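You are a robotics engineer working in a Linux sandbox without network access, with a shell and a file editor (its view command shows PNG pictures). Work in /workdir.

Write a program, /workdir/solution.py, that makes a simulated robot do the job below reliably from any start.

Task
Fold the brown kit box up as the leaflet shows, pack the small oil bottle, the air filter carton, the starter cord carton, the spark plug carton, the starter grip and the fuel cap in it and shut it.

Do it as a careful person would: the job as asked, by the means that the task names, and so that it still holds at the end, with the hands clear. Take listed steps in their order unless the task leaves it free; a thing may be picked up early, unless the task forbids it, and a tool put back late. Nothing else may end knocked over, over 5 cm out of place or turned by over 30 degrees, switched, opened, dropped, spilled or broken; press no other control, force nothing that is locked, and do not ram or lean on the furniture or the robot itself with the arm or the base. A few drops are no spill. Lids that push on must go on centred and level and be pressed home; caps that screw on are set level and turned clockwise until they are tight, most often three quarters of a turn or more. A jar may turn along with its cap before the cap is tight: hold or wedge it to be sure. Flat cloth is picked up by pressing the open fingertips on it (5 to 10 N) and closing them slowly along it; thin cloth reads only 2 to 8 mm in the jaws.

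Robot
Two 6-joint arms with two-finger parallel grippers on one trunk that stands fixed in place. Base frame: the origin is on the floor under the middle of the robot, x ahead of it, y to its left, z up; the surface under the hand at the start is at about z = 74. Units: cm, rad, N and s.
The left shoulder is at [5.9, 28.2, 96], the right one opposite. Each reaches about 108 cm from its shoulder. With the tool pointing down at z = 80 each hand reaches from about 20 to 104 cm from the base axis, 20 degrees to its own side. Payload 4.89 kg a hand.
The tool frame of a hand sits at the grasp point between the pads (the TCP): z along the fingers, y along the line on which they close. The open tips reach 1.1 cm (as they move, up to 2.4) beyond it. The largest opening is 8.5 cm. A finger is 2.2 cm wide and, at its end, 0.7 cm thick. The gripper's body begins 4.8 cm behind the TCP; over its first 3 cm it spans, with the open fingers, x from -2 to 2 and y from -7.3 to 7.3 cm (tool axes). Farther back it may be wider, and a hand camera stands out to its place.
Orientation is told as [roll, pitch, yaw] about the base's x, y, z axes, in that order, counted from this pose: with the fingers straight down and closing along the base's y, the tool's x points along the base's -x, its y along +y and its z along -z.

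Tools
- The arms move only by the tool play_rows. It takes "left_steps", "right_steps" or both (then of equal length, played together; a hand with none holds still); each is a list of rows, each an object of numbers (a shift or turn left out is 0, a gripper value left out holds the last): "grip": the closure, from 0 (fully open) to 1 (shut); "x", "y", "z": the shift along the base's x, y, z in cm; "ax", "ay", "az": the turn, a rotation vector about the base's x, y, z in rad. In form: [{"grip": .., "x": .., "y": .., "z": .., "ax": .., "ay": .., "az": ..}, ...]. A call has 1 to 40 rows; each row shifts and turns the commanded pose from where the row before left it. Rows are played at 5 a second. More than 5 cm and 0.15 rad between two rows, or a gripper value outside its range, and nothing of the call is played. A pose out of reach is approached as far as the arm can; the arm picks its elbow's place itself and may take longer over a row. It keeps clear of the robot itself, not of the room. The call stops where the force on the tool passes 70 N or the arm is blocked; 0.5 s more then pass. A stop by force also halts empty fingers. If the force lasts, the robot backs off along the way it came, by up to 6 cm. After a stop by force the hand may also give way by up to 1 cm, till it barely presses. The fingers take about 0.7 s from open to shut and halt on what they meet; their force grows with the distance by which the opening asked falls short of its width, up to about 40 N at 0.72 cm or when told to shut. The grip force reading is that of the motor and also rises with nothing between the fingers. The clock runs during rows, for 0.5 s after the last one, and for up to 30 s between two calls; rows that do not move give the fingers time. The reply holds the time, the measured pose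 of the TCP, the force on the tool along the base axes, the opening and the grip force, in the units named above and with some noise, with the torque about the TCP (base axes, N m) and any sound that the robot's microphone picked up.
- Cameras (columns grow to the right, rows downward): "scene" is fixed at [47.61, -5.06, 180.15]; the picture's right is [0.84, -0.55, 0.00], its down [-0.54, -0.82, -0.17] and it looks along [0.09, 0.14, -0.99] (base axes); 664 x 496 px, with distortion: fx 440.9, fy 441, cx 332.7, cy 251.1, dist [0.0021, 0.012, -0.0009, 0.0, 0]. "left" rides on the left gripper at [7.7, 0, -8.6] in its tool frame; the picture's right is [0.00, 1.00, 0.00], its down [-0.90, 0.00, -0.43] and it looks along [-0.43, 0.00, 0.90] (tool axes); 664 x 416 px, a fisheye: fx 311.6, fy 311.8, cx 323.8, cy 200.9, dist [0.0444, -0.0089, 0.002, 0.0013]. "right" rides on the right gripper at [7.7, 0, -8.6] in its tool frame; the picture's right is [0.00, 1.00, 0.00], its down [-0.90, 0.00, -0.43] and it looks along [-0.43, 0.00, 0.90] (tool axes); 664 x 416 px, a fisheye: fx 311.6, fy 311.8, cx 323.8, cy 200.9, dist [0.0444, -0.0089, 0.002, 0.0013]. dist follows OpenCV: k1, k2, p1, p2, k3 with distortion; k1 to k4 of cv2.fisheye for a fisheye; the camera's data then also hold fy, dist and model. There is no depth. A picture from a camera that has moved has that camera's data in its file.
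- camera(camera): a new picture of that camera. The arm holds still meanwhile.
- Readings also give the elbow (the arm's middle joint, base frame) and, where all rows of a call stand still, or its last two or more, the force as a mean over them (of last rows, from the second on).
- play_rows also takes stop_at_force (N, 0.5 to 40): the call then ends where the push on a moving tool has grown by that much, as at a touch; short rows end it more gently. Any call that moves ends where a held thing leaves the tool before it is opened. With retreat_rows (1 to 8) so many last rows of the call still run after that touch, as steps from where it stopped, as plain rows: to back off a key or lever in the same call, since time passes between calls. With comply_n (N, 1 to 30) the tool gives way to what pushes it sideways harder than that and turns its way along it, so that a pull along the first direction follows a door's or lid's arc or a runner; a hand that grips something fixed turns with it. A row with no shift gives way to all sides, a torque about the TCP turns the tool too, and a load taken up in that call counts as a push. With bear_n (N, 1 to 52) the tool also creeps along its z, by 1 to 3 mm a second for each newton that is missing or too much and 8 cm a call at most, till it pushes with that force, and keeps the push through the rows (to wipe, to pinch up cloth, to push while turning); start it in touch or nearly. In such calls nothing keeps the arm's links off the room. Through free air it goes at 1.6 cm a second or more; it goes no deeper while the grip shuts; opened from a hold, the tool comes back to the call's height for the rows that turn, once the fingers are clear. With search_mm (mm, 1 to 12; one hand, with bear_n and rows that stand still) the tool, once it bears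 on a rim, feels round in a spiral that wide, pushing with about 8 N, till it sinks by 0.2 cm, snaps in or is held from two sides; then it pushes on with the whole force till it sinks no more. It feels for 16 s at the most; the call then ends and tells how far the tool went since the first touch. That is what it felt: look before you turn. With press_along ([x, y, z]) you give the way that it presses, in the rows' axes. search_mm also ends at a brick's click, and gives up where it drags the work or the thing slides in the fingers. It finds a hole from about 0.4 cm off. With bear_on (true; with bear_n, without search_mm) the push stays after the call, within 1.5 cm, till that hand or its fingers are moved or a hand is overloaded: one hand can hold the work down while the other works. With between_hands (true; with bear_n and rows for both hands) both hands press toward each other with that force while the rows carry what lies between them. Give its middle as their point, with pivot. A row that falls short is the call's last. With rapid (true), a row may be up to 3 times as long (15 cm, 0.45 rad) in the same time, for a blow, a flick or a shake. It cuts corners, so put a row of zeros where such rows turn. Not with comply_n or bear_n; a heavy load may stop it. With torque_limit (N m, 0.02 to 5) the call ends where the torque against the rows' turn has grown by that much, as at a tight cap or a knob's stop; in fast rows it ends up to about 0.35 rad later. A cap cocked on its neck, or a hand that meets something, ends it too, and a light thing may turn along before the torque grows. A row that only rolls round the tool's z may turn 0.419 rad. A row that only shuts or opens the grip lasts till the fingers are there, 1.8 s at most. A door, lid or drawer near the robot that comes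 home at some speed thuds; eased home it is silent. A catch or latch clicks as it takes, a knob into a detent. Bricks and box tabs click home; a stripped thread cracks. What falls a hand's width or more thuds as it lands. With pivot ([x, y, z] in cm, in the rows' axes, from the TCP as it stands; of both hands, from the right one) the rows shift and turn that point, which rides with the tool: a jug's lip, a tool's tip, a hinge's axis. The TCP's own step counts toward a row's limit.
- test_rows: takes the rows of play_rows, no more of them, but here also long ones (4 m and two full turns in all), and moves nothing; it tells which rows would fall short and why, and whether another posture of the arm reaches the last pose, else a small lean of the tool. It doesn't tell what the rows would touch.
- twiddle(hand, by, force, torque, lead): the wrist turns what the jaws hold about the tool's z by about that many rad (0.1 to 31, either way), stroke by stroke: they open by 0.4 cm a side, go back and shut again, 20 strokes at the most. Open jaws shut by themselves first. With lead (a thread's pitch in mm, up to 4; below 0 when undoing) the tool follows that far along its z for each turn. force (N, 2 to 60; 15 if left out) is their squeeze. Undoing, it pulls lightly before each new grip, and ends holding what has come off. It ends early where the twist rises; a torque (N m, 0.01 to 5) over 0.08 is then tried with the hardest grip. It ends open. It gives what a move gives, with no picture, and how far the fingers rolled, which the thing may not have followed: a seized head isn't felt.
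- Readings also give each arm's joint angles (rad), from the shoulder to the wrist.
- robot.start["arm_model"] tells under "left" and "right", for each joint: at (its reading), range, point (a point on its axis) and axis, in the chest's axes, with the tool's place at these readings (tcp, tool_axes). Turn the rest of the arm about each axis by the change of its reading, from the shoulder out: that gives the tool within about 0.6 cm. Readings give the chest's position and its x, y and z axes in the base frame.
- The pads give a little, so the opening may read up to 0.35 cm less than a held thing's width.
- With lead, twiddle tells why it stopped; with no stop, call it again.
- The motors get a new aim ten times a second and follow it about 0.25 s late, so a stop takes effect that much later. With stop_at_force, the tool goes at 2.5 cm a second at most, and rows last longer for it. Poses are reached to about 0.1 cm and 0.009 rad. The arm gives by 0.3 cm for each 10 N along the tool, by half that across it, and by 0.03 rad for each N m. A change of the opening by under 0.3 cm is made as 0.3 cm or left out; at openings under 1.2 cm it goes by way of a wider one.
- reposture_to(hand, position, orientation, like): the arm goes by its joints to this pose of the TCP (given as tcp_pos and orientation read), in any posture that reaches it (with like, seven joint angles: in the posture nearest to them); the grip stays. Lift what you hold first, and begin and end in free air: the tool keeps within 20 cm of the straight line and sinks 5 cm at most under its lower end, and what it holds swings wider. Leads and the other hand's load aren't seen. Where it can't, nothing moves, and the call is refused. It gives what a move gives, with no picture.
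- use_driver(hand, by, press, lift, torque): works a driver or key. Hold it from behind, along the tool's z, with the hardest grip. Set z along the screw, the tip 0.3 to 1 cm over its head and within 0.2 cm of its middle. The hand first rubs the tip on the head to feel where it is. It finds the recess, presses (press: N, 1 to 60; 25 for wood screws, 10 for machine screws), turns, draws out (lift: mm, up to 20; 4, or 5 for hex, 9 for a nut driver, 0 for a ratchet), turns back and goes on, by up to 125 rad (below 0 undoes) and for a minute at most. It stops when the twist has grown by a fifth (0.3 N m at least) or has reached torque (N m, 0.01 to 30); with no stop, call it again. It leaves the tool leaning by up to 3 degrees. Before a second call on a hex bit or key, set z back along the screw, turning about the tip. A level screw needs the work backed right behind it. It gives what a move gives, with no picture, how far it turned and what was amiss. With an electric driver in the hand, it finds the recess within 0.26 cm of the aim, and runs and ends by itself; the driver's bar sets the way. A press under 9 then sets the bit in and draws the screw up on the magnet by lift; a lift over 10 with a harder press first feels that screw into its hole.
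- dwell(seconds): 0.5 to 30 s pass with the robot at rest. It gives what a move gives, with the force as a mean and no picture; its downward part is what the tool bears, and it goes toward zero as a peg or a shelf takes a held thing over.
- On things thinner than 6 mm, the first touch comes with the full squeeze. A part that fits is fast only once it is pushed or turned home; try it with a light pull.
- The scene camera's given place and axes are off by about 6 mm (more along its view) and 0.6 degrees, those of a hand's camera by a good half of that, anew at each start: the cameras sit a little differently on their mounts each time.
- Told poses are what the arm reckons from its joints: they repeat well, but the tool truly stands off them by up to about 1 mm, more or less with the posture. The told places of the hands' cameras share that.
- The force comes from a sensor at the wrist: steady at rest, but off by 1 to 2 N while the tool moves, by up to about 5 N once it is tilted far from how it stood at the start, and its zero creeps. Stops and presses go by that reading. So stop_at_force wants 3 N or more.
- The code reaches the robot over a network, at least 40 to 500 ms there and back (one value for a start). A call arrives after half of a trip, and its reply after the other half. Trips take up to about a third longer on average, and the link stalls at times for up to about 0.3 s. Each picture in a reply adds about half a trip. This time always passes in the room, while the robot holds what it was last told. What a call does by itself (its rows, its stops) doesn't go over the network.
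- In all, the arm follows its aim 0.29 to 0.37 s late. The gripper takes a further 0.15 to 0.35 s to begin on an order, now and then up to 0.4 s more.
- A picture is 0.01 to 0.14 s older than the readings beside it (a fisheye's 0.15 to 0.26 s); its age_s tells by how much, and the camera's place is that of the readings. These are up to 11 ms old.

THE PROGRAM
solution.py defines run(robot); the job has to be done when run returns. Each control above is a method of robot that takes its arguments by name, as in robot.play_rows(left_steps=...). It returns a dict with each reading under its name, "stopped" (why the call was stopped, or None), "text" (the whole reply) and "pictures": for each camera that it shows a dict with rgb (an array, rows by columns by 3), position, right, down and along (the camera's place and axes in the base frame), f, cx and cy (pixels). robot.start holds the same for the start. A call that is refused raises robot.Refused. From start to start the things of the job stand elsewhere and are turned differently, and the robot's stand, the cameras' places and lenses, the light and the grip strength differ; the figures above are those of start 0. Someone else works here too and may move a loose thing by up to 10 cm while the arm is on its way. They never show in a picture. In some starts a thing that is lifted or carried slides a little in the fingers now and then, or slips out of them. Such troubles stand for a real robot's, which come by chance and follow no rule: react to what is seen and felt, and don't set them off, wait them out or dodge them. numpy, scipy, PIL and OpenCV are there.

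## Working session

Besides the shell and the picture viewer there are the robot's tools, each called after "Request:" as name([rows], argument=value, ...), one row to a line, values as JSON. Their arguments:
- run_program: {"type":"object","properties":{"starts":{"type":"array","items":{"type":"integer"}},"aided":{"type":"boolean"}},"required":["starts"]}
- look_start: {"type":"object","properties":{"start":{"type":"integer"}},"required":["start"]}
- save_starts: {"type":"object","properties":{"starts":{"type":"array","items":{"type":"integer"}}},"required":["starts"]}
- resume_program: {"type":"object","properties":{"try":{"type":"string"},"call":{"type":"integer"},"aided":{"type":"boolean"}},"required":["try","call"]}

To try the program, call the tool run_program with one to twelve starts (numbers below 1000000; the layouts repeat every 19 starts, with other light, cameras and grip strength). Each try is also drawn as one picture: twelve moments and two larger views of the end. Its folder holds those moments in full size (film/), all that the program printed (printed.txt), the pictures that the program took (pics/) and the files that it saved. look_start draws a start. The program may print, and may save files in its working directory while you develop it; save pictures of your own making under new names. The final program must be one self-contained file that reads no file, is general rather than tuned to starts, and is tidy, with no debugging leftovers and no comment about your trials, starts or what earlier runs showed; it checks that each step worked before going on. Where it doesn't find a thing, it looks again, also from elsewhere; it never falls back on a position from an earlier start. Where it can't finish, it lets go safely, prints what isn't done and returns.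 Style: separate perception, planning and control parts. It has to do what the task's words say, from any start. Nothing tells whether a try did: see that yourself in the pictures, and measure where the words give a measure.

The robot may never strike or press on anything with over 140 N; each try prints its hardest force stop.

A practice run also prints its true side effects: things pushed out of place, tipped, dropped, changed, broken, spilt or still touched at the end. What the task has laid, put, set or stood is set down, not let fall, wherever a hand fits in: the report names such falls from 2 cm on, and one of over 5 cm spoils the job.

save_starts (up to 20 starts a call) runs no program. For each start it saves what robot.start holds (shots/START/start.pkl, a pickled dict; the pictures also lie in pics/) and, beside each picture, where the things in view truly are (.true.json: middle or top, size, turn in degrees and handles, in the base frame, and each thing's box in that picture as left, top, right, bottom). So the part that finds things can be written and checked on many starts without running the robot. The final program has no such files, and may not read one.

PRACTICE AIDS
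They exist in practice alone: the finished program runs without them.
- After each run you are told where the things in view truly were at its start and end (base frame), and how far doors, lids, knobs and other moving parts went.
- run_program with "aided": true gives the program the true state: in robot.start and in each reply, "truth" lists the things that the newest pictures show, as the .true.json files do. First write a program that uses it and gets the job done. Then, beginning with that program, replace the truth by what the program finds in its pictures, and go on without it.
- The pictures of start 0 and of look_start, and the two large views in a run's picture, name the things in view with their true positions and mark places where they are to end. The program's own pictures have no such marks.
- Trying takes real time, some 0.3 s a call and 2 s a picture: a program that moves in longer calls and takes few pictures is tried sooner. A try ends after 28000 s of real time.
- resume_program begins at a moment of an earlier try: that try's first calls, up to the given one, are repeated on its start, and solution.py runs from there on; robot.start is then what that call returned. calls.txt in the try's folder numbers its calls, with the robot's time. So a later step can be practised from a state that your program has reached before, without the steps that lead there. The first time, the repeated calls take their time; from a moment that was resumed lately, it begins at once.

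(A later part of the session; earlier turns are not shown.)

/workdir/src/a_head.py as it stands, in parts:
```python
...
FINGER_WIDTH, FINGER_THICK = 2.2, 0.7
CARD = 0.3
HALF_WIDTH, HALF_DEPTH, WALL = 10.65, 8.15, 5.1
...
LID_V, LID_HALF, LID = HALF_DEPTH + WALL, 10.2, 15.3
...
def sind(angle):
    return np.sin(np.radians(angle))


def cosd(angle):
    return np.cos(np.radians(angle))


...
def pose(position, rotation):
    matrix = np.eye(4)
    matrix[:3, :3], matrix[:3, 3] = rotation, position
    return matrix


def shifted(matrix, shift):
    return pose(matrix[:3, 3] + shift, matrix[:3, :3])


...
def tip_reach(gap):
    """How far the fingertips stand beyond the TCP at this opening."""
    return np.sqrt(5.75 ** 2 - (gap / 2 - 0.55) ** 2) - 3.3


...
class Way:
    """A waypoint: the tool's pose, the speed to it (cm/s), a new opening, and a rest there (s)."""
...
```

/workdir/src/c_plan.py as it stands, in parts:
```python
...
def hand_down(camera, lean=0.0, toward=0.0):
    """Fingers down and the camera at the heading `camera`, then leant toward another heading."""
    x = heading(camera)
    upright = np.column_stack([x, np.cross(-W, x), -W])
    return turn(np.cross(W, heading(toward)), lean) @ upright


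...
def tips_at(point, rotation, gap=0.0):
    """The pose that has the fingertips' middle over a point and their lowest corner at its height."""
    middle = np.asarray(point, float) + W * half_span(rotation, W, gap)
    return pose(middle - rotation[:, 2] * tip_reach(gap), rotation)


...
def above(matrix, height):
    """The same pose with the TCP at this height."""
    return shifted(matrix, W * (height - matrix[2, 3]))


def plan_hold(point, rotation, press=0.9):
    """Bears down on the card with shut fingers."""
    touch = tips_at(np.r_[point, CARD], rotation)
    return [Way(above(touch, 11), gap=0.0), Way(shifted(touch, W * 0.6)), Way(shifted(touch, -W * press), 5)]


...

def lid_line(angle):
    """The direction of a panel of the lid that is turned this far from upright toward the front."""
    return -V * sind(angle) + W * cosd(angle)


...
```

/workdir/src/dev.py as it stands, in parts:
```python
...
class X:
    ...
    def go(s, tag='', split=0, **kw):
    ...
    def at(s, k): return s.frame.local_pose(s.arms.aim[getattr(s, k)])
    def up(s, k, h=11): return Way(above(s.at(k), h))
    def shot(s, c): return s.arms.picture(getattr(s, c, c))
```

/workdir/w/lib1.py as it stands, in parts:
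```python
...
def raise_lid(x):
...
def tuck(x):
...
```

```bash
cd /workdir && cat src/d_control.py src/dev.py w/lib1.py w/g1.py w/g3.py w/mk.sh w/lg.sh
```

```text
# ----------------------------------------------------------------------------
# Control
# ----------------------------------------------------------------------------

class Arms:
    """Turns waypoints into rows and keeps track of the readings and the commanded poses."""
    ROW_TIME, ROW_TURN, CALL_ROWS, GIVE = 0.2, 0.14, 40, 0.015

    def __init__(self, robot):
        self.robot = robot
        self.readings = dict(robot.start)
        self.aim = {hand: self.measured(hand) for hand in HANDS}
        self.adrift = set(HANDS)

    def measured(self, hand):
        rotation = Rotation.from_euler('xyz', self.readings[hand + '_orientation']).as_matrix()
        return pose(self.readings[hand + '_tcp_pos'], rotation @ TOOL_DOWN)

    def force(self, hand):
        return np.array(self.readings[hand + '_contact_force'])

    def gap(self, hand):
        return self.readings[hand + '_finger_gap']

    def picture(self, camera):
        return self.robot.camera(camera=camera)['pictures'][camera]

    def _samples(self, hand, ways):
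        """One pose and opening (or None) for each row."""
        samples, last = [], self.aim[hand]
        for way in ways:
            step = difference(last, way.pose)
            count = int(np.ceil(max(np.linalg.norm(step[:3]) / (way.speed * self.ROW_TIME),
                                    np.linalg.norm(step[3:]) / self.ROW_TURN, 1e-3)))
            samples += [(between(last, way.pose, (k + 1) / count), None if k else way.gap) for k in range(count)]
            samples += [(way.pose, None)] * int(round(way.rest / self.ROW_TIME))
            last = way.pose
        return samples

    def _rows(self, hand, samples):
        rows, last = [], self.aim[hand]
        for target, gap in samples:
            rows.append(dict(zip(('x', 'y', 'z', 'ax', 'ay', 'az'), difference(last, target).tolist())))
            if gap is not None:
                rows[-1]['grip'] = float(np.clip(1 - gap / MAX_GAP, 0, 1))
            last = target
        return rows

    def follow(self, paths, carrying=False, **options):
        """Plays the hands' waypoints together. Tells whether an asked-for force stop came."""
        samples = {hand: self._samples(hand, ways) for hand, ways in paths.items()}
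        total = max(map(len, samples.values()))
        for line in samples.values():
            line += [(line[-1][0], None)] * (total - len(line))
        done = 0
        while done < total:
            batch = {hand: line[done:done + self.CALL_ROWS] for hand, line in samples.items()}
            reply = self.robot.play_rows(**{hand + '_steps': self._rows(hand, batch[hand]) for hand in batch}, **options)
            self.readings.update(reply)
            stop = reply['stopped'] or next((line for line in reply['text'].splitlines() if 'out of reach' in line), None)
            if stop is None:
                self.aim.update({hand: batch[hand][-1][0] for hand in batch})
                done += self.CALL_ROWS
                continue
            self.aim.update({hand: self.measured(hand) for hand in paths})
            if 'stop_at_force' in options and 'as was asked' in stop:
                return True
            if carrying or 'left the tool' not in stop:
                raise Trouble(stop)
            done += int(re.search(r'row (\d+)', stop).group(1))
            samples = {hand: self._rejoined(hand, line, done) for hand, line in samples.items()}
            total = max(map(len, samples.values()))
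            for line in samples.values():
                line += [(line[-1][0], None)] * (total - len(line))
            done = 0
        for hand in paths:
            if 'bear_n' in options:
                self.adrift.add(hand)
                self.aim[hand] = shifted(self.measured(hand), -self.GIVE * self.force(hand))
            elif hand in self.adrift and np.linalg.norm(self.force(hand)) < 2.0:
                self.adrift.remove(hand)
                self.aim[hand] = self.measured(hand)
        return False

    def _rejoined(self, hand, line, done):
        """What is left of a path after a harmless stop, from where the hand stands."""
        gaps = [gap for _, gap in line[:done] if gap is not None]
        return self._samples(hand, [Way(line[done - 1][0], gap=gaps[-1] if gaps else None)]) + line[done:]


# ---------------------------------------------------------------- development only
np.set_printoptions(precision=2, suppress=True, linewidth=200)
LOG = open('log.txt', 'w')
def log(*a):
    LOG.write(' '.join(map(str, a)) + '\n'); LOG.flush()
import os
log(os.getcwd())
class Spy:
    """Wraps the robot, logs every call and keeps the truth."""
    def __init__(s, robot):
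        s.r = robot; s.start = robot.start; s.Refused = robot.Refused; s.n = 0; s.truth = {}; s.frame = None; s.last = {}; s.tag = ''; s.always = (); s.note(robot.start)
    def note(s, r):
        s.fresh = {t['name'].replace('brown kit box ', ''): t for t in r.get('truth', [])}; s.truth.update(s.fresh)
    def true_frame(s):
        b = s.truth['brown kit box']; return BoxFrame(b['centre'][0], b['centre'][1], b['yaw'] + 90)
    def angles(s):
        now = {(''.join(w[0] for w in n.split()) if ' ' in n else n): round(t['now']) for n, t in s.fresh.items() if 'now' in t}
        b = s.fresh.get('brown kit box')
        if b: now['box'] = (b['centre'][0], b['centre'][1], b['centre'][2], b['yaw'], b['tilt'])
        o = ' '.join(f'{k}={v}' for k, v in now.items() if s.last.get(k, 0) != v or k in s.always); s.last.update(now); return o
    def __getattr__(s, name):
        def call(**kw):
            r = getattr(s.r, name)(**kw); s.n += 1; s.lastr = r
            if name == 'test_rows': return r
            s.note(r); o = f'#{s.n} {s.tag}'; s.tag = ''
            if name == 'camera': o += ' shot ' + kw['camera']
            else:
                o += f" {r['t']:.0f}s"
                for h in HANDS:
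                    if h + '_steps' in kw or name == 'dwell':
                        p, F = np.array(r[h + '_tcp_pos']), np.array(r[h + '_contact_force'])
                        if s.frame: p, F = s.frame.local(p), F @ s.frame.axes
                        o += f" {h[0].upper()}({p[0]:.1f},{p[1]:.1f},{p[2]:.1f}) F({F[0]:.0f},{F[1]:.0f},{F[2]:.0f}) g{r[h + '_finger_gap']:.1f}/{r.get(h + '_gripper_force', 0):.0f}"
                extra = [l for l in r['text'].split('\n') if l.strip() and not l.startswith(('t:', 'left_', 'right_', 'chest', 'stopped', 'stops so far')) and 'joints allow' not in l]
                if r['stopped'] or extra: o += ' !! ' + (r['stopped'] or '')[:100] + ' / '.join(extra)[:200]
            log(o, s.angles()); return r
        return call
class X:
    def __init__(s, robot):
        s.spy = Spy(robot); s.arms = Arms(s.spy); s.sync()
    def sync(s):
        s.frame = s.spy.frame = s.spy.true_frame(); s.F, s.L = s.frame.front_hand, s.frame.lid_hand
    def go(s, tag='', split=0, **kw):
        paths = {h: kw.pop(k) for k, h in (('F', s.F), ('L', s.L)) if k in kw}
        paths = {h: [Way(s.frame.tool_pose(w.pose), w.speed, w.gap, w.rest) for w in ws] for h, ws in paths.items()}
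        if split:
            for i in range(0, max(map(len, paths.values())), split):
                s.spy.tag = f'{tag}{i}'; s.arms.follow({h: p[i:i + split] for h, p in paths.items()}, **kw)
            return
        s.spy.tag += tag
        return s.arms.follow(paths, **kw)
    def at(s, k): return s.frame.local_pose(s.arms.aim[getattr(s, k)])
    def up(s, k, h=11): return Way(above(s.at(k), h))
    def shot(s, c): return s.arms.picture(getattr(s, c, c))

def lift(x,k,p,cam,N=15,end=56):
    h=getattr(x,k); pa=[float(a) for a in x.frame.axes@-p.out]
    x.go('to',**{k:[Way(above(p.approach(cam)[0].pose,7),gap=RUB_GAP)]+p.approach(cam)[1:]})
    for attempt in range(3):
        x.go('bear',**{k:[Way(x.at(k),rest=1.2)]},bear_n=N,press_along=pa)
        d=(x.frame.local_pose(x.arms.measured(h))-p.pad(cam,p.length,0))[:3,3]@p.out
        x.spy.tag=f'd={d:.2f} '
        w=p.rub_up(x.at(k),end)
        x.go('rub',**{k:w})
        f=x.arms.force(h)
        back=w[2].pose
        x.go('release',**{k:[Way(shifted(w[4].pose,p.out*.3+W*.3),10),Way(shifted(back,p.out*1.8+W*.6),10)]})
        df=np.linalg.norm(f-x.arms.force(h)); x.spy.tag=f'df={df:.1f} '
        if df>2: return
        x.go('again',**{k:p.approach(cam)[1:]})
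    raise RuntimeError
def over(x,k,p,R,end,hold,back):
    w=p.push_over(R,end)
    x.go('start',**{k:[x.up(k,8),Way(above(w[0].pose,8),gap=0.)]+w[:5]})
    x.go('over',**{k:w[5:]+[Way(w[-1].pose,rest=hold)]})
    w=p.ease_off(R,end,back)
    x.go('ease',**{k:w+[Way(above(w[-1].pose,11))]})
def sides(x):
    Rw=hand_down(90,18,90)
    x.go('hold',F=plan_hold([0,-1],hand_down(0,40,-90),1.15),L=[Way(above(side_panel(1,2).approach(90)[0].pose,11),gap=RUB_GAP)])
    for su in (1,-1):
        if su<0: x.go('cross',L=[Way(tips_at([0,6,8],Rw)),Way(above(side_panel(su,2.5).approach(90)[0].pose,10))])
        lift(x,'L',side_panel(su,1.5),90)
        over(x,'L',side_panel(su,2.3),Rw,165,4,75)
def ears(x,sv,k):
    for su in (-1,1):
        w=plan_ear(su,sv)
        x.go('sweep',**{k:w[:9]}); x.go('pinch',**{k:w[9:11]}); x.go('off',**{k:w[11:]})

def bend_inner(x):
    p=Panel(np.array([0,-13.26,0.]),-V,5.65); R=hand_down(0)
    lift(x,'F',p,0)
    over(x,'F',p,R,105,0,40)
def fork(x,d=2.2):
    x.go('tofork',F=[Way(forking(0,48,8,3),gap=3.)])
    x.go('in',F=[Way(forking(0,48,d+.15,3),10),Way(forking(0,48,d,1.5),gap=1.5,rest=.2)])
    x.go('shut',F=[Way(forking(0,48,d,.3),gap=0,rest=.8)])
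    x.go('raise',F=[Way(forking(a,b,d,.3),6) for a,b in ((10,45),(20,40),(35,35),(50,27),(65,20),(80,12),(88,8))])
    x.go('rest',F=[Way(x.at('F'),rest=2)])
    x.go('down',F=[Way(forking(a,b,d,.3),8) for a,b in ((70,20),(52,28))])
    x.go('out',F=[Way(forking(52,28,d,4.5),gap=4.5,rest=.4),Way(forking(52,28,7.5,4.5),12)])


def roll(x):
    st=shifted(rolling(45,32,15,4.5,4.1),-V*2.2)
    x.go('toroll',F=[Way(above(st,14.5)),Way(st)])
    x.go('roll',F=[Way(rolling(*a),6) for a in ((50,35,15,4.5,4.1),(62,42,15,4.5,4.1),(77,48,18,4.5,4.1),(89,54,20,4.5,4.1),(90,67,20,4.5,4.1),(90,80,20,4.5,4.1),(90,93,20,4.5,4.1),(90,108,15,4.5,4.2),(90,124,8,4.5,4.4))])
    x.spy.always=('fw','wt','iw')
    x.go('b145',F=[Way(rolling(90,143,0,3.8,5.2),4,gap=3.8),Way(rolling(90,156,0,2.9,5.2),3,gap=2.9,rest=.4)])
    p=rolling(90,156,0,1.6,5.2); p[1,3]=-7.5
    x.go('sq',F=[Way(p,2,gap=0.,rest=.8)])
    for i in range(2): x.go('hold',F=[Way(p,rest=.4)])
    p=shifted(p,[0,-.2,.3])
    x.go('lift',F=[Way(p,1)])
    for i in range(2): x.go('hold',F=[Way(p,rest=.4)])
    o=np.array([0,-8.3,1.2]); R=turn(U,5)
    x.go('lean',F=[Way(pose(o+R@(p[:3,3]-o),R@p[:3,:3]),1,rest=.4)])
    x.go('back',F=[Way(p,1,rest=.4)])
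    x.go('open',F=[Way(x.at('F'),gap=3.,rest=.6)])
    x.go('wait',F=[Way(x.at('F'),rest=1)])
    x.go('up',F=[x.up('F',16)])

def front(x):
    p=Panel(np.array([0,-13.26,0.]),-V,5.65); pa=[float(a) for a in x.frame.axes@V]
    x.go('to',F=[Way(above(p.approach(0)[0].pose,7),gap=RUB_GAP)]+p.approach(0)[1:])
    x.go('bear',F=[Way(x.at('F'),rest=1.2)],bear_n=15,press_along=pa)
    w=p.rub_up(x.at('F'),88)
    x.go('curl',F=w)
    if abs(x.arms.force(x.F)[1])<2: raise RuntimeError
    x.go('release',F=[Way(a.pose,10) for a in w[-2:4:-2]]+[Way(shifted(w[4].pose,-V*2+W*1),10),Way(above(shifted(w[4].pose,-V*2),10))])

def seat(x):
    t=tips_at([0,-7.8,5.5],hand_down(0))
    x.go('toseat',F=[Way(above(t,11),gap=0.),Way(shifted(t,W*.3),8),Way(shifted(t,-W*.3),3)])
    x.go('seat',F=[Way(x.at('F'),rest=1.6)],bear_n=20)
    x.go('seat',F=[Way(x.at('F'),rest=1.6)],bear_n=35)
    x.go('seat',F=[Way(x.at('F'),rest=1.6)],bear_n=45)
    x.go('off',F=[x.up('F',12)])
def wing_panel(su,v): return Panel(np.array([su*LID_HALF,v,0.]),su*U,WING)
def wings(x,ends=(178,172)):
    Rw=hand_down(90,18,90)
    x.go('Loff',L=[x.up('L',12),Way(above(wing_panel(1,27).approach(90)[0].pose,12),gap=RUB_GAP)])
    x.go('hold',F=plan_hold([0,19.9],hand_down(0,40,-90),1.6))
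    for su,e in zip((1,-1),ends):
        if su<0: x.go('cross',L=[Way(tips_at([0,28.5,8],Rw)),Way(above(wing_panel(su,24.5).approach(90)[0].pose,10))])
        lift(x,'L',wing_panel(su,23.5),90)
        over(x,'L',wing_panel(su,24),Rw,e,4,80)
def flap(x,end=112):
    p=Panel(np.array([0,FLAP_V,0.]),V,FLAP)
    x.go('away',L=[Way(tips_at([-4,31,10],hand_down(45))),Way(tips_at([0,33,10],hand_down(0)),gap=RUB_GAP)])
    x.go('hold',F=[x.up('F',6)]+plan_hold([0,17],hand_down(0,40,-90),1.7)[1:])
    lift(x,'L',p,0,18)
    over(x,'L',p,hand_down(0,8,90),end,1,50)
def raise_lid(x):
    x.spy.always=('bw','lid','lf')
    t=tips_at([0,-7.8,5.4],hand_down(0,35,-90))
    x.go('hold',F=[x.up('F',11),Way(above(t,11)),Way(shifted(t,W*.5+V*.55)),Way(shifted(t,-W*.7+V*.55),4)])
    s=lifting_lid(0)
    x.go('tolid',L=[Way(above(shifted(s,V*4),8)),Way(shifted(s,V*4)),Way(shifted(s,V*.6),6),Way(s,3)])
    x.go('lift',L=[Way(lifting_lid(a),4 if a<16 else 8) for a in (3,6,10,15,20,25,30,38,46,54,62,70,78,84)],split=4)
    x.go('slide',L=[Way(closing(6,13,30,0.01),8),Way(closing(14,11.5,40,8.3),6,gap=8.3),Way(closing(24,9,45,8.3),8),Way(closing(36,7.5,45,8.3),8)],split=2)
    x.go('away',F=[Way(shifted(x.at('F'),W*2.5),8),Way(shifted(tucking(62,50,2.5),[0,-4,1]))])
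    x.go('lower',L=[Way(straddling(a),5) for a in (50,56,62)],split=2)
def tuck(x):
    x.go('totuck',F=[Way(tucking(62,35,2.5))])
    x.go('tuck',F=[Way(tucking(62,f,2.5),5) for f in (55,70,85,100,112)],split=3)
    for a,b in ((67,2.5),(72,2.2),(77,1.8)):
        x.go(f'down{a}',F=[Way(tucking(a,112,b),2.5)],L=[Way(straddling(a),1.2)])
    x.shot('scene')
    x.go('back',F=[Way(shifted(x.at('F'),[0,-2,.5]),4),Way(tips_at([0,-9,11],hand_down(0,55,-90)))])
    x.go('shut',L=[Way(straddling(a),3) for a in (84,90)])
    t=tips_at([0,-6.6,5.4],hand_down(0,55,-90))
    x.go('press',F=[Way(shifted(t,W*3)),Way(shifted(t,-W*.6),4,rest=2)])
    x.go('off',F=[x.up('F',16)],L=[Way(shifted(x.at('L'),[0,1.5,1.5]),6),Way(shifted(x.at('L'),[0,6,10]))])
    x.shot('scene')
    for i in range(3): x.spy.dwell(seconds=4); x.shot('F')

def run(robot):
    x=X(robot); sides(x); x.shot('F'); ears(x,1,'L')
    x.go('swap',F=[x.up('F',12),Way(tips_at([0,-14,10],hand_down(-90)))])
    x.go('hold',L=plan_hold([0,2.3],hand_down(90,26,90),1.15)); x.shot('L')
    ears(x,-1,'F')
    x.go('away',F=[Way(tips_at([0,-18,13],hand_down(0)),gap=0.)]); x.shot('F')
    bend_inner(x); fork(x); roll(x); x.shot('F'); x.shot('scene')

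def run(robot):
    x=X(robot); x.arms.adrift.discard(x.F); raise_lid(x); tuck(x); x.shot('scene')
cd /workdir; cat src/a_head.py $(ls src/b_*.py 2>/dev/null) src/c_plan.py src/d_control.py $(ls src/e_*.py 2>/dev/null) src/dev.py w/lib1.py w/$1 > solution.py
R=$(ls -d /workdir/runs/* | tail -${1:-1} | head -1); date +%T; echo $R; cat $R/log.txt | cut -c1-${2:-220}
```

```bash
cd /workdir && sh w/mk.sh g3.py && python -c "import ast;ast.parse(open('solution.py').read())"
```

```text
(no output)
```

Request:
resume_program(try="runs/034_start4", call=110, aided=true)

```text
start 4: the program ran to its end; ended at 312 s after 30 calls; force stops 0; side effects: none; picture: runs/035_start4/film.png
truly, at the start (base frame, cm): brown kit box middle [64.4, 8.4, 74.1], turned -179.0 degrees; small oil bottle middle [76.1, -42.4, 75.0], turned 160.0 degrees; brown kit box inside top [64.4, 8.2, 74.3], turned -179.0 degrees; air filter carton middle [81.6, 31.7, 75.0], turned 82.0 degrees; starter cord carton middle [56.7, 35.0, 75.0], turned 38.0 degrees; spark plug carton middle [48.7, 31.8, 75.1], turned 99.0 degrees; starter grip middle [81.1, -28.2, 74.9], turned -42.0 degrees; fuel cap middle [56.1, -30.8, 75.0], turned -113.0 degrees; brown kit box lid flap middle [64.7, -22.3, 74.1], turned to 0.0 degrees (shut 90.0, open 0.0); brown kit box right lid wing middle [52.4, -13.0, 74.1], turned to 0.0 degrees (shut 90.0, open 0.0); brown kit box lid middle [64.6, -12.5, 74.1], turned to 0.0 degrees (shut 90.0, open 0.0); brown kit box right front ear middle [51.1, 19.0, 74.1], turned to -0.0 degrees (shut 90.0, open 0.0); brown kit box inner wall middle [64.2, 24.9, 74.1], turned to -0.0 degrees (shut 90.0, open 0.0); brown kit box wall top middle [64.2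, 22.0, 74.1], turned to -0.0 degrees (shut 90.0, open 0.0); brown kit box front wall middle [64.3, 19.1, 74.1], turned to -0.0 degrees (shut 90.0, open 0.0); brown kit box back wall middle [64.5, -2.3, 74.1], turned to -0.0 degrees (shut 90.0, open 0.0)
truly, at the end (base frame, cm): brown kit box middle [65.0, 8.7, 74.2], turned 180.0 degrees; small oil bottle middle [76.1, -42.4, 75.0], turned 160.0 degrees; brown kit box inside top [65.0, 8.5, 74.3], turned 180.0 degrees; air filter carton middle [81.6, 31.7, 75.0], turned 82.0 degrees; starter cord carton middle [56.7, 35.0, 75.0], turned 38.0 degrees; spark plug carton middle [48.7, 31.8, 75.1], turned 99.0 degrees; starter grip middle [81.1, -28.2, 74.9], turned -42.0 degrees; fuel cap middle [56.1, -30.8, 75.0], turned -113.0 degrees; brown kit box wall top middle [65.0, 16.5, 79.2], turned to 95.0 degrees (shut 90.0, open 0.0); brown kit box front wall middle [65.0, 16.9, 76.7], turned to 89.5 degrees (shut 90.0, open 0.0); brown kit box inner wall middle [65.0, 16.2, 76.7], turned to 84.2 degrees (shut 90.0, open 0.0); brown kit box right front ear middle [57.3, 16.5, 76.7], turned to 89.6 degrees (shut 90.0, open 0.0); brown kit box lid middle [65.0, -11.5, 77.6], turned to 27.4 degrees (shut 90.0, open 0.0); brown kit box left back ear middle [72.8, 0.7, 76.8], turned to 86.8 degrees (shut 90.0, open 0.0); brown kit box right back ear middle [57.2, 0.8, 76.8], turned to 88.9 degrees (shut 90.0, open 0.0); brown kit box back wall middle [65.0, -2.1, 74.2], turned to -1.2 degrees (shut 90.0, open 0.0)
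truly, parts that move: brown kit box lid flap turns from 90 (shut) to 0 (open) degrees: 0 at the start, 0 to 108.6 on the way, 62.5 at the end; brown kit box right lid wing turns from 90 (shut) to 0 (open) degrees: 0 at the start, 0 to 168.8 on the way, 97.6 at the end; brown kit box lid turns from 90 (shut) to 0 (open) degrees: 0 at the start, 0 to 79.9 on the way, 27.4 at the end; brown kit box right front ear turns from 90 (shut) to 0 (open) degrees: -0 at the start, -0 to 89.9 on the way, 89.6 at the end; brown kit box inner wall turns from 90 (shut) to 0 (open) degrees: -0 at the start, -0 to 104 on the way, 84.2 at the end; brown kit box wall top turns from 90 (shut) to 0 (open) degrees: -0 at the start, -0 to 95 on the way, 95 at the end; brown kit box front wall turns from 90 (shut) to 0 (open) degrees: -0 at the start, -0 to 89.8 on the way, 89.5 at the end; brown kit box back wall turns from 90 (shut) to 0 (open) degrees: -0 at the start, -1.4 to -0 on the way, -1.2 at the end
```

```bash
cd /workdir && sh w/lg.sh
```

```text
08:30:33
/workdir/runs/035_start4
/workdir/runs/035_start4
#1 hold 259s L(0.2,-8.6,7.3) F(10,2,40) g0.0/27 wt=95 fw=90 iw=85 rfe=90 lfe=90 lf=57 rs=90 ls=90 box=(64.9, 8.6, 74.2, 180.0, 0)
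#2 tolid 262s R(-0.1,29.5,2.7) F(1,13,4) g0.0/29 lf=109 iw=84 lid=0 llw=96
#3 lift0 264s R(-0.1,29.0,7.3) F(2,8,2) g0.0/29 lf=97 lid=11 box=(64.9, 8.6, 74.1, 180.0, 0)
#4 lift4 266s R(-0.0,25.3,13.0) F(1,7,5) g0.0/29 lf=69 lid=46
#5 lift8 268s R(0.0,15.9,19.1) F(2,1,-0) g0.0/29 lf=60 lid=69 rlw=98 box=(65.0, 8.6, 74.4, 180.0, 2)
#6 lift12 270s R(0.0,11.0,20.3) F(2,1,1) g0.0/29 lf=62 lid=80 box=(65.0, 8.6, 74.2, 180.0, 0)
#7 slide0 272s R(0.0,10.0,14.3) F(3,0,0) g8.3/0 lid=35 rbe=89 bw=0
#8 slide2 274s R(-0.0,8.1,8.8) F(3,-0,1) g8.3/0 bw=0 lbe=87
#9 away 276s L(0.1,-12.9,13.5) F(1,-1,-1) g0.0/28 bw=-1 lid=35
#10 lower0 277s R(-0.1,6.1,7.5) F(3,0,1) g8.3/0 bw=-1
#11 lower2 278s R(-0.1,5.9,7.0) F(2,-0,1) g8.3/0 bw=-1
#12 totuck 280s L(0.2,-9.2,13.2) F(1,-1,0) g0.0/27 bw=-1
#13 tuck0 282s L(0.2,-9.1,10.2) F(1,-0,0) g0.0/28 bw=-1
#14 tuck3 283s L(0.2,-8.1,9.8) F(1,-1,0) g0.0/28 bw=-1
#15 down67 285s L(0.1,-8.4,8.6) F(1,-1,0) g0.0/28 R(-0.1,5.7,6.7) F(3,-0,0) g8.3/0 bw=-1
#16 down72 286s L(0.2,-8.6,7.6) F(1,-0,0) g0.0/28 R(-0.1,5.5,6.4) F(2,0,0) g8.3/0 bw=-1
#17 down77 287s L(0.2,-8.9,7.3) F(3,1,17) g0.0/28 R(-0.1,5.2,6.1) F(2,0,0) g8.3/0 bw=-1 box=(65.0, 8.6, 74.3, 180.0, 1)
#18  shot scene bw=-1
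#19 back 289s L(0.2,-11.0,11.7) F(1,-0,-0) g0.0/28 bw=-1 box=(65.0, 8.6, 74.2, 180.0, 0)
#20 shut 291s R(-0.1,4.7,5.2) F(1,-0,0) g8.3/0 bw=-1
#21 press 295s L(0.2,-8.6,7.2) F(11,0,49) g0.0/28 bw=-1
#22 off 297s L(0.2,-8.6,14.8) F(1,-0,-0) g0.0/28 R(-0.1,10.7,15.2) F(2,0,0) g8.3/0 lid=27 box=(65.0, 8.7, 74.2, 180.0, 0)
#23  shot scene lid=27
#24  302s L(0.2,-8.6,14.8) F(1,-0,-0) g0.0/28 R(-0.1,10.7,15.2) F(2,0,0) g8.3/0 lid=27
#25  shot left lid=27
#26  307s L(0.2,-8.6,14.8) F(1,-0,-0) g0.0/28 R(-0.1,10.7,15.2) F(2,0,0) g8.3/0 lid=27
#27  shot left lid=27
#28  312s L(0.2,-8.6,14.8) F(0,-0,-0) g0.0/28 R(-0.1,10.7,15.2) F(2,0,0) g8.3/0 lid=27
#29  shot left lid=27
#30  shot scene lid=27
```

View /workdir/runs/035_start4/film.png

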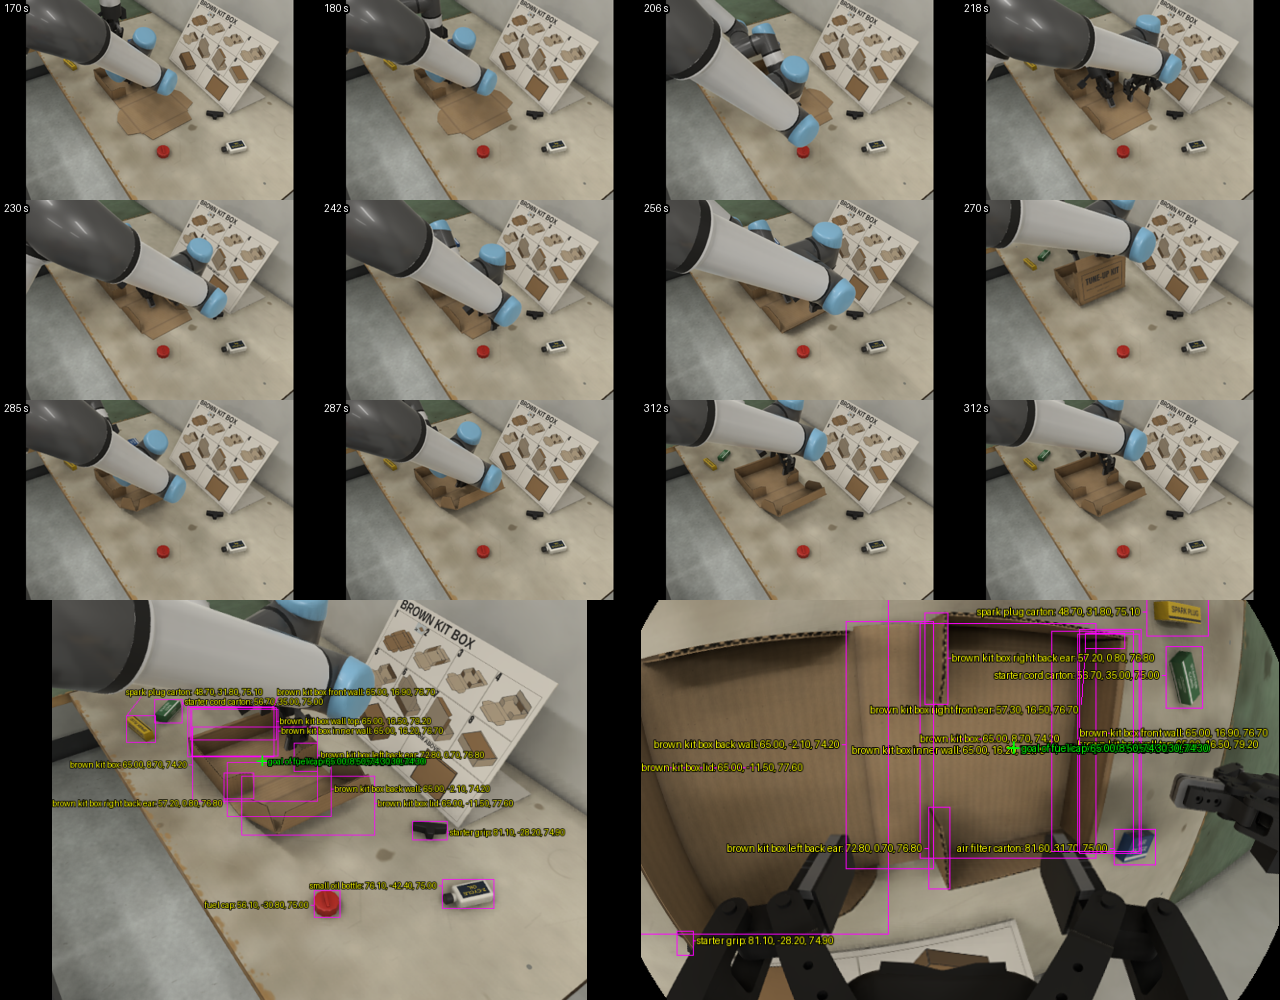

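```bash
cd /workdir && cat w/fake.py w/kin.py && python - <<'E'
import re
s=open('src/c_plan.py').read()
i=s.index('def lid_line(angle):')
s=s[:i].rstrip('\n')+'''


def rising(angle):
    """The direction of a back panel that is turned by this angle from its flat place."""
    return V * cosd(angle) + W * sind(angle)


def lid_hinge(wall):
    return np.array([0.0, HALF_DEPTH, CARD / 2]) + WALL * rising(wall)


def pinching(wall, lid, flap, depth, gap):
    """The jaws round the flap, their tips `depth` from its crease."""
    tips = lid_hinge(wall) + LID * rising(wall + lid) + depth * rising(wall + lid + flap)
    rotation = hand_down(0, 90 - wall - lid - flap, 90)
    return pose(tips - rotation[:, 2] * tip_reach(gap), rotation)


def touching(contact, normal, rotation, gap=0.0):
    """The fingertip that is nearer to the box's front, or both shut ones, on a face with this normal."""
    across = rotation[:, 1]
    if gap:
        corner = gap / 2 + (FINGER_THICK if across @ normal < 0 else 0)
    else:
        corner = -FINGER_THICK * np.sign(across @ normal)
    return pose(contact - across * corner - rotation[:, 2] * tip_reach(gap), rotation)


def closing(wall, lid, radius, lean, gap):
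    """One fingertip on the lid's outer face, `radius` from its hinge."""
    normal = rising(wall + lid - 90)
    contact = lid_hinge(wall) + radius * rising(wall + lid) + CARD / 2 * normal
    return touching(contact, normal, hand_down(0, lean, 90), gap)


def straddling(lid, gap=8.3):
    """One fingertip on the lid and the other behind the back wall."""
    lean = np.interp(lid, [50, 64, 90], [45, 38, 18])
    return closing(90, lid, (gap * cosd(lean) - 0.15) / sind(lid), lean, gap)


def tucking(lid, flap, radius):
    """The shut fingertips on the flap, `radius` from its crease."""
    normal = rising(lid + flap)
    contact = lid_hinge(90) + LID * rising(90 + lid) + radius * rising(90 + lid + flap) + CARD / 2 * normal
    return touching(contact, normal, hand_down(0, 48, -90))
'''
open('src/c_plan.py','w').write(s)
s=open('w/lib1.py').read()
i=s.index('def raise_lid(x):')
s=s[:i]+'''def raise_lid(x):
    x.spy.always=('bw','lid','lf')
    x.go('hold',F=[x.up('F',11)]+plan_hold([0,4],hand_down(0,30,-90),1.5))
    x.go('tolid',L=[Way(pinching(0,0,57,8,2.4),gap=2.4),Way(pinching(0,0,57,2.0,2.4),8)])
    x.go('pinch',L=[Way(pinching(0,0,57,2.0,.3),gap=0.,rest=.8)])
    x.go('raise',L=[Way(pinching(a,np.interp(a,[25,60],[0,10]),np.interp(a,[0,90],[57,20]),2.0,.3),8) for a in (8,16,24,32,40,48,56,64,72,80,88)],split=3)
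    x.go('rest',L=[Way(x.at('L'),rest=1)])
    x.go('back',L=[Way(pinching(a,8,f,2.0,.3),12) for a,f in ((75,30),(62,40),(50,48))])
    x.go('open',L=[Way(pinching(50,8,48,2.0,4),gap=4.,rest=.4),Way(pinching(50,8,48,7,4),12)])
def lower_lid(x):
    t=tips_at([0,-7.8,5.4],hand_down(0,35,-90))
    s=closing(38,0,12,50,8.3)
    x.go('hold',F=[x.up('F',11),Way(above(t,11)),Way(shifted(t,W*.5+V*.55)),Way(shifted(t,-W*.7+V*.55),4)],L=[Way(shifted(x.at('L'),V*12),gap=8.3),Way(shifted(s,V*5+W*4)),Way(s)])
    x.go('push',L=[Way(closing(a,b,r,l,8.3),10) for a,b,r,l in ((50,3,12,50),(62,4,12,48),(76,5,12,45),(90,5,12,45),(90,15,11.5,45),(90,25,10,45),(90,36,8.5,45))],split=2)
    x.go('away',F=[Way(shifted(x.at('F'),W*2.5),8),Way(shifted(tucking(62,50,2.5),[0,-4,1]))])
    x.go('lower',L=[Way(straddling(a),5) for a in (50,56,62)],split=2)
'''+s[s.index('def tuck(x):'):]
open('w/lib1.py','w').write(s)
open('w/g3.py','w').write('''
def run(robot):
    x=X(robot); x.arms.adrift.discard(x.F); raise_lid(x); lower_lid(x); tuck(x); x.shot('scene')
''')
E
sh w/mk.sh g3.py; python w/fake.py 4
```

```text
"""dry run: python w/fake.py START  -> reach and clearance of solution.py's calls"""
import sys,pickle,json,os,numpy as np
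sys.path.insert(0,'/workdir/w')
from kin import Arm,clear,Rot
from rect import truth
class Fake:
    class Refused(Exception): pass
    def __init__(s,i,verbose=True):
        s.start=pickle.load(open(f'/workdir/shots/{i}/start.pkl','rb')); s.start['truth']=list(truth(i).values()); s.v=verbose
        s.arm={h:Arm(h) for h in('left','right')}; s.T={}; s.g={}; s.t=0; s.n=0; s.worst=[]
        for h in s.arm:
            T=np.eye(4);T[:3,3]=s.start[h+'_tcp_pos'];T[:3,:3]=Rot.from_euler('xyz',s.start[h+'_orientation']).as_matrix()@np.diag([-1,1,-1]);s.T[h]=T;s.g[h]=8.5;s.arm[h].ik(T)
    def reply(s):
        r=dict(t=s.t,stopped=None,text='',truth=s.start['truth'])
        for h in s.arm:
            r[h+'_tcp_pos']=s.T[h][:3,3].tolist(); r[h+'_orientation']=Rot.from_matrix(s.T[h][:3,:3]@np.diag([-1,1,-1])).as_euler('xyz').tolist(); r[h+'_contact_force']=[0,0,0]; r[h+'_finger_gap']=s.g[h]
        return r
    def play_rows(s,left_steps=None,right_steps=None,**kw):
        s.n+=1; S={h:r for h,r in(('left',left_steps),('right',right_steps)) if r}; N=len(next(iter(S.values()))); c=(99,);e=0;j7=0;low=99
        for k in range(N):
            for h,rows in S.items():
                r=rows[k]; d=np.array([r.get(a,0) for a in('x','y','z','ax','ay','az')]); assert np.linalg.norm(d[:3])<=5.001 and np.linalg.norm(d[3:])<=.1501,d
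                s.T[h][:3,3]+=d[:3]; s.T[h][:3,:3]=Rot.from_rotvec(d[3:]).as_matrix()@s.T[h][:3,:3]
                if 'grip' in r: s.g[h]=8.5*(1-r['grip'])
                e=max(e,s.arm[h].ik(s.T[h])); j7=max(j7,abs(s.arm[h].q[5]))
            B=[s.arm[h].balls(s.g[h]) for h in s.arm]; q=clear(*B); c=min(c,(round(q[0],1),k,tuple(map(int,q[1])))); low=min(low,min((b[:-8,2]-b[:-8,3]).min() for b in B)-74)
        s.t+=N*.2+.8; s.worst.append((c[0],e))
        if s.v and (c[0]<6 or e>.1 or j7>2.8 or low<1.5): print(f'call {s.n}: clear {c} reach {e:.1f} j7 {j7:.2f} low {low:.1f}')
        return s.reply()
    def dwell(s,seconds): s.n+=1; s.t+=seconds; return s.reply()
    def camera(s,camera): s.n+=1; return dict(pictures=s.start['pictures'],truth=s.start['truth'])
if __name__=='__main__':
    os.chdir('/workdir'); f=Fake(int(sys.argv[1])); src=open('solution.py').read().replace('raise RuntimeError','pass').replace('df>2','df>-2').replace("'log.txt'","'/tmp/log.txt'"); import types; m=types.ModuleType('sol'); sys.modules['sol']=m; exec(src,m.__dict__); m.run(f); print('calls',f.n,'time',f.t)
import numpy as np,pickle
from scipy.spatial.transform import Rotation as Rot
AM=pickle.load(open('/workdir/shots/0/start.pkl','rb'))['arm_model']
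J=[0,1,3,4,5,6]
class Arm:
    def __init__(s,h):
        m=AM[h]; s.h=h; s.at=np.array(m['at'])[J]; s.P=np.array(m['point'])[J]+[0,0,96]; s.A=np.array(m['axis'])[J]; s.A/=np.linalg.norm(s.A,axis=1)[:,None]
        s.rng=np.array(m['range'])[J]; s.T0=np.eye(4); s.T0[:3,:3]=Rot.from_matrix(np.array(m['tool_axes']).T).as_matrix(); s.T0[:3,3]=np.array(m['tcp'])+[0,0,96]; s.q=s.at.copy()
    def fk(s,q):
        R=np.eye(3);t=np.zeros(3);P=[];A=[]
        Rs=Rot.from_rotvec(s.A*(q-s.at)[:,None]).as_matrix()
        for i in range(6):
            P.append(R@s.P[i]+t);A.append(R@s.A[i]); t=t+R@(s.P[i]-Rs[i]@s.P[i]); R=R@Rs[i]
        T=np.eye(4);T[:3,:3]=R;T[:3,3]=t
        return T@s.T0,np.array(P),np.array(A)
    def ik(s,T):
        q=s.q.copy()
        for it in range(40):
            F,P,A=s.fk(q); e=np.r_[T[:3,3]-F[:3,3],30*Rot.from_matrix(T[:3,:3]@F[:3,:3].T).as_rotvec()]
            if np.linalg.norm(e)<.02: break
            Jm=np.r_[np.cross(A,F[:3,3]-P).T,30*A.T]
            d=Jm.T@np.linalg.solve(Jm@Jm.T+.5*np.eye(6),e); q=np.clip(q+d/max(1,np.abs(d).max()/.3),s.rng[:,0],s.rng[:,1])
        s.q=q; return np.linalg.norm(e)
    def balls(s,gap=8.5):
        F,P,A=s.fk(s.q); x,y,z=F[:3,:3].T; t=F[:3,3]; B=[]
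        def seg(a,b,r,n):
            for k in np.linspace(0,1,n): B.append(np.r_[a+(b-a)*k,r])
        seg(P[2],P[3],4.3,10); seg(P[3],P[4],4.5,4); w=P[4]+A[4]*((P[5]-P[4])@A[4]); d=(w-P[4])/10
        seg(P[4]-d*2.5,w,4.5,4); seg(w-z*2.5,t-z*9,4.3,8)
        hw=5.2+gap*.25
        seg(t-z*6.3-y*(hw-2),t-z*6.3+y*(hw-2),2.0,4); seg(t+x*8.3-z*10,t+x*8.3-z*10,2.6,1)
        for sg in(1,-1): seg(t+sg*y*(gap/2+.5)+z*1,t+sg*y*(gap/2+1.8)-z*4,1.2,4)
        return np.array(B)
def clear(a,b):
    d=np.linalg.norm(a[:,None,:3]-b[None,:,:3],axis=2)-a[:,None,3]-b[None,:,3]; i=np.unravel_index(d.argmin(),d.shape); return d.min(),i
if __name__=='__main__':
    L,R=Arm('left'),Arm('right')
    def T(p,e):
        M=np.eye(4);M[:3,:3]=Rot.from_euler('xyz',e).as_matrix()@np.diag([-1,1,-1]);M[:3,3]=p;return M
    a=np.radians(-176);B=np.array([[np.cos(a),-np.sin(a),0],[np.sin(a),np.cos(a),0],[0,0,1]]);o=np.array([68.8,8.1,74])
    for n,(pl,tl,pr,tr) in dict(blocked=([-9.28,-.1,4.76],-12,[9.36,.1,4.82],12),okprev=([-9.27,0,4.96],-12,[9.34,0,5.0],12),t8fail=([-8,0,4],0,[8,0,4],0),t8ok=([8,0,4],0,[-8,0,4],0),t8ok15=([-8,0,4],-15,[8,0,4],15),hold=([-5,-4,2.3],-40,[7.07,2.75,2.74],15)).items():
        print(n,L.ik(T(o+B@pl,[np.radians(tl),0,.07])),R.ik(T(o+B@pr,[np.radians(tr),0,.07])),clear(L.balls(0),R.balls(0)))
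call 7: clear (np.float64(3.2), 3, (17, 29)) reach 0.0 j7 0.67 low 3.1
call 8: clear (np.float64(3.2), 0, (17, 29)) reach 0.0 j7 0.67 low 3.1
call 9: clear (np.float64(4.9), 0, (17, 29)) reach 0.0 j7 0.63 low 3.1
call 28: clear (np.float64(5.1), 5, (35, 31)) reach 0.0 j7 0.22 low 5.8
calls 37 time 65.80000000000001
```

```bash
cd /workdir && sed -i 's/plan_hold(\[0,4\],hand_down(0,30,-90),1.5)/plan_hold([0,4],hand_down(0,35,-90),1.5)/; s/np.interp(a,\[25,60\],\[0,10\]),np.interp(a,\[0,90\],\[57,20\])/np.interp(a,[25,60],[0,7]),np.interp(a,[0,90],[57,16])/; s/64,72,80,88)\],split=3/64,72,80,87)],split=3/' w/lib1.py && sh w/mk.sh g3.py; python w/fake.py 4
```

```text
call 28: clear (np.float64(5.1), 5, (35, 31)) reach 0.0 j7 0.22 low 5.8
calls 37 time 65.60000000000001
```

Request:
resume_program(try="runs/034_start4", call=110, aided=true)

```text
start 4: the program ran to its end; ended at 329 s after 37 calls; force stops 0; side effects: none; picture: runs/036_start4/film.png
truly, at the start (base frame, cm): brown kit box middle [64.4, 8.4, 74.1], turned -179.0 degrees; small oil bottle middle [76.1, -42.4, 75.0], turned 160.0 degrees; brown kit box inside top [64.4, 8.2, 74.3], turned -179.0 degrees; air filter carton middle [81.6, 31.7, 75.0], turned 82.0 degrees; starter cord carton middle [56.7, 35.0, 75.0], turned 38.0 degrees; spark plug carton middle [48.7, 31.8, 75.1], turned 99.0 degrees; starter grip middle [81.1, -28.2, 74.9], turned -42.0 degrees; fuel cap middle [56.1, -30.8, 75.0], turned -113.0 degrees; brown kit box lid flap middle [64.7, -22.3, 74.1], turned to 0.0 degrees (shut 90.0, open 0.0); brown kit box right lid wing middle [52.4, -13.0, 74.1], turned to 0.0 degrees (shut 90.0, open 0.0); brown kit box lid middle [64.6, -12.5, 74.1],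 turned to 0.0 degrees (shut 90.0, open 0.0); brown kit box right front ear middle [51.1, 19.0, 74.1], turned to -0.0 degrees (shut 90.0, open 0.0); brown kit box inner wall middle [64.2, 24.9, 74.1], turned to -0.0 degrees (shut 90.0, open 0.0); brown kit box wall top middle [64.2, 22.0, 74.1], turned to -0.0 degrees (shut 90.0, open 0.0); brown kit box front wall middle [64.3, 19.1, 74.1], turned to -0.0 degrees (shut 90.0, open 0.0); brown kit box back wall middle [64.5, -2.3, 74.1], turned to -0.0 degrees (shut 90.0, open 0.0)
truly, at the end (base frame, cm): brown kit box middle [65.1, 24.0, 74.1], turned -180.0 degrees; small oil bottle middle [76.1, -42.4, 75.0], turned 160.0 degrees; brown kit box inside top [65.1, 23.8, 74.3], turned -180.0 degrees; air filter carton middle [81.6, 31.7, 75.0], turned 82.0 degrees; starter cord carton middle [56.7, 35.4, 75.0], turned 34.0 degrees; spark plug carton middle [48.7, 31.8, 75.1], turned 99.0 degrees; starter grip middle [81.1, -28.2, 74.9], turned -42.0 degrees; fuel cap middle [56.1, -30.8, 75.0], turned -113.0 degrees; brown kit box lid flap middle [65.2, 4.0, 92.3], turned to 49.4 degrees (shut 90.0, open 0.0); brown kit box lid middle [65.2, 7.8, 84.0], turned to 12.4 degrees (shut 90.0, open 0.0); brown kit box right lid wing middle [55.2, 9.2, 85.3], turned to 97.5 degrees (shut 90.0, open 0.0); brown kit box back wall middle [65.2, 14.0, 75.9], turned to 43.1 degrees (shut 90.0, open 0.0); brown kit box left lid wing middle [75.2, 9.2, 85.3], turned to 95.5 degrees (shut 90.0, open 0.0); brown kit box right back ear middle [57.4, 16.1, 76.7], turned to 88.9 degrees (shut 90.0, open 0.0); brown kit box left back ear middle [73.0, 16.1, 76.7], turned to 87.2 degrees (shut 90.0, open 0.0); brown kit box right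 side middle [54.5, 24.0, 76.7], turned to 89.8 degrees (shut 90.0, open 0.0)
truly, parts that move: brown kit box lid flap turns from 90 (shut) to 0 (open) degrees: 0 at the start, 0 to 57.1 on the way, 49.4 at the end; brown kit box right lid wing turns from 90 (shut) to 0 (open) degrees: 0 at the start, 0 to 97.6 on the way, 97.5 at the end; brown kit box lid turns from 90 (shut) to 0 (open) degrees: 0 at the start, -0.2 to 33.3 on the way, 12.4 at the end; brown kit box right front ear turns from 90 (shut) to 0 (open) degrees: -0 at the start, -0 to 89.6 on the way, 89.6 at the end; brown kit box inner wall turns from 90 (shut) to 0 (open) degrees: -0 at the start, -0 to 87.3 on the way, 84.3 at the end; brown kit box wall top turns from 90 (shut) to 0 (open) degrees: -0 at the start, -0 to 94.9 on the way, 94.8 at the end; brown kit box front wall turns from 90 (shut) to 0 (open) degrees: -0 at the start, -0 to -0 on the way, -0 at the end; brown kit box back wall turns from 90 (shut) to 0 (open) degrees: -0 at the start, -0.1 to 90.5 on the way, 43.1 at the end
```

```bash
cd /workdir && sh w/lg.sh
```

```text
08:38:51
/workdir/runs/036_start4
/workdir/runs/036_start4
#1 hold 259s L(0.1,2.7,2.3) F(16,-1,61) g0.0/27 bw=0 rbe=89 lbe=87 lf=57 iw=87 rs=89 wt=92 ls=89 rfe=90 lid=0 box=(64.9, 8.5, 74.1, 180.0, 0)
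#2 tolid 262s R(-0.0,31.0,3.9) F(3,1,0) g2.4/0 lf=57 bw=0 lid=0 box=(65.0, 8.5, 74.1, 180.0, 0)
#3 pinch 264s R(-0.1,30.9,3.9) F(3,1,1) g0.3/30 lf=57 bw=0 lid=0
#4 raise0 266s R(-0.1,28.2,12.6) F(-3,-2,-2) g0.3/31 lf=43 bw=16 lid=10
#5 raise3 268s R(-0.1,21.0,20.5) F(-4,-1,-4) g0.3/31 lf=34 bw=44 lid=10
#6 raise6 271s R(-0.1,11.7,24.3) F(-6,1,-2) g0.3/31 lf=25 bw=71 lbe=88 lid=8
#7 raise9 272s R(-0.1,5.8,24.7) F(-6,2,-1) g0.3/31 lf=18 bw=87 lbe=89 lid=7 box=(65.1, 8.5, 74.1, 180.0, 0)
#8 rest 274s R(-0.1,5.8,24.7) F(-7,2,-1) g0.3/30 lf=18 bw=87 lid=7
#9 back 277s R(-0.1,18.3,21.3) F(-5,-1,-3) g0.3/30 lf=50 bw=54 lbe=87 lid=3
#10 open 280s R(0.0,16.9,25.9) F(-0,0,-0) g4.0/0 bw=34 lf=50 lid=0
#11 hold 283s L(0.1,-8.6,7.3) F(9,2,38) g0.0/28 R(-0.1,25.8,7.6) F(3,0,0) g8.3/0 wt=95 iw=84 lid=0 lf=50 rlw=98 llw=96 rs=90 ls=90 bw=39 box=(65.0, 8.6, 74.2, -180.0, 0)
#12 push0 285s R(-0.1,19.8,12.7) F(3,1,-0) g8.3/0 lid=3 lf=50 bw=62 box=(65.1, 8.6, 74.2, -180.0, 1)
#13 push2 288s R(-0.0,11.5,14.7) F(3,1,1) g8.3/0 lid=6 lf=50 bw=88
#14 push4 290s R(0.0,8.3,11.9) F(3,1,2) g8.3/0 lid=23 bw=90 lf=50 rbe=90 lbe=90 box=(65.1, 8.6, 74.2, -180.0, 0)
#15 push6 291s R(-0.0,7.5,9.8) F(3,1,3) g8.3/2 lid=33 bw=90 lf=50 box=(65.1, 8.6, 74.1, -180.0, 0)
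#16 away 293s L(0.2,-13.0,13.5) F(0,0,0) g0.0/27 lid=15 bw=59 lf=50 rbe=89 lbe=88 box=(65.1, 18.5, 74.1, 180.0, 0)
#17 lower0 294s R(-0.1,6.1,7.6) F(3,0,0) g8.3/0 lid=15 bw=54 lf=50 lbe=87 box=(65.1, 20.9, 74.2, 180.0, 0)
#18 lower2 295s R(-0.1,5.8,7.1) F(3,1,0) g8.3/0 lid=14 bw=54 lf=50 box=(65.1, 21.2, 74.2, 180.0, 0)
#19 totuck 296s L(0.0,-9.1,13.1) F(1,-1,-0) g0.0/28 lid=14 bw=54 lf=50 box=(65.1, 21.3, 74.2, 180.0, 0)
#20 tuck0 299s L(0.1,-9.0,10.2) F(1,-1,0) g0.0/28 lid=14 bw=54 lf=50 box=(65.1, 21.4, 74.2, 180.0, 0)
#21 tuck3 300s L(0.1,-8.0,9.8) F(1,-1,0) g0.0/28 lid=14 bw=54 lf=50
#22 down67 302s L(0.1,-8.3,8.5) F(1,-1,0) g0.0/28 R(-0.1,5.6,6.8) F(3,1,0) g8.3/0 lid=14 bw=53 lf=50 box=(65.2, 21.9, 74.2, 180.0, 0)
#23 down72 303s L(0.1,-8.6,7.6) F(1,-0,1) g0.0/27 R(-0.1,5.4,6.4) F(2,1,1) g8.3/0 bw=53 lid=14 box=(65.2, 22.5, 74.2, 180.0, 0)
#24 down77 304s L(0.2,-8.8,6.7) F(1,-1,1) g0.0/28 R(-0.0,5.2,6.1) F(2,1,0) g8.3/0 bw=53 lid=14 box=(65.2, 23.1, 74.2, 180.0, 0)
#25  shot scene bw=53 lid=14
#26 back 306s L(0.2,-10.9,11.7) F(1,-1,0) g0.0/28 lid=14 bw=52 lf=50 box=(65.2, 23.2, 74.2, 180.0, 0)
#27 shut 307s R(-0.1,4.7,5.3) F(1,0,0) g8.3/0 lid=14 bw=53 lf=50 box=(65.2, 23.9, 74.2, -180.0, 0)
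#28 press 312s L(0.2,-8.5,5.5) F(1,-0,0) g0.0/28 bw=53 lid=14 lf=50 box=(65.1, 24.0, 74.2, -180.0, 0)
#29 off 314s L(0.2,-8.6,14.8) F(1,-1,-0) g0.0/28 R(-0.1,10.7,15.3) F(2,0,-0) g8.3/0 lf=49 lid=12 bw=43 box=(65.1, 24.0, 74.1, -180.0, 0)
#30  shot scene lf=49 lid=12 bw=43
#31  319s L(0.2,-8.6,14.8) F(1,-1,-0) g0.0/27 R(-0.1,10.7,15.3) F(2,0,0) g8.3/0 lf=49 lid=12 bw=43
#32  shot left lf=49 lid=12 bw=43
#33  324s L(0.2,-8.6,14.8) F(0,-1,-0) g0.0/27 R(-0.1,10.7,15.3) F(2,0,0) g8.3/0 lf=49 lid=12 bw=43
#34  shot left lf=49 lid=12 bw=43
#35  329s L(0.2,-8.6,14.8) F(0,-1,-0) g0.0/28 R(-0.1,10.7,15.3) F(2,0,0) g8.3/0 lf=49 lid=12 bw=43
#36  shot left lf=49 lid=12 bw=43
#37  shot scene lf=49 lid=12 bw=43
```

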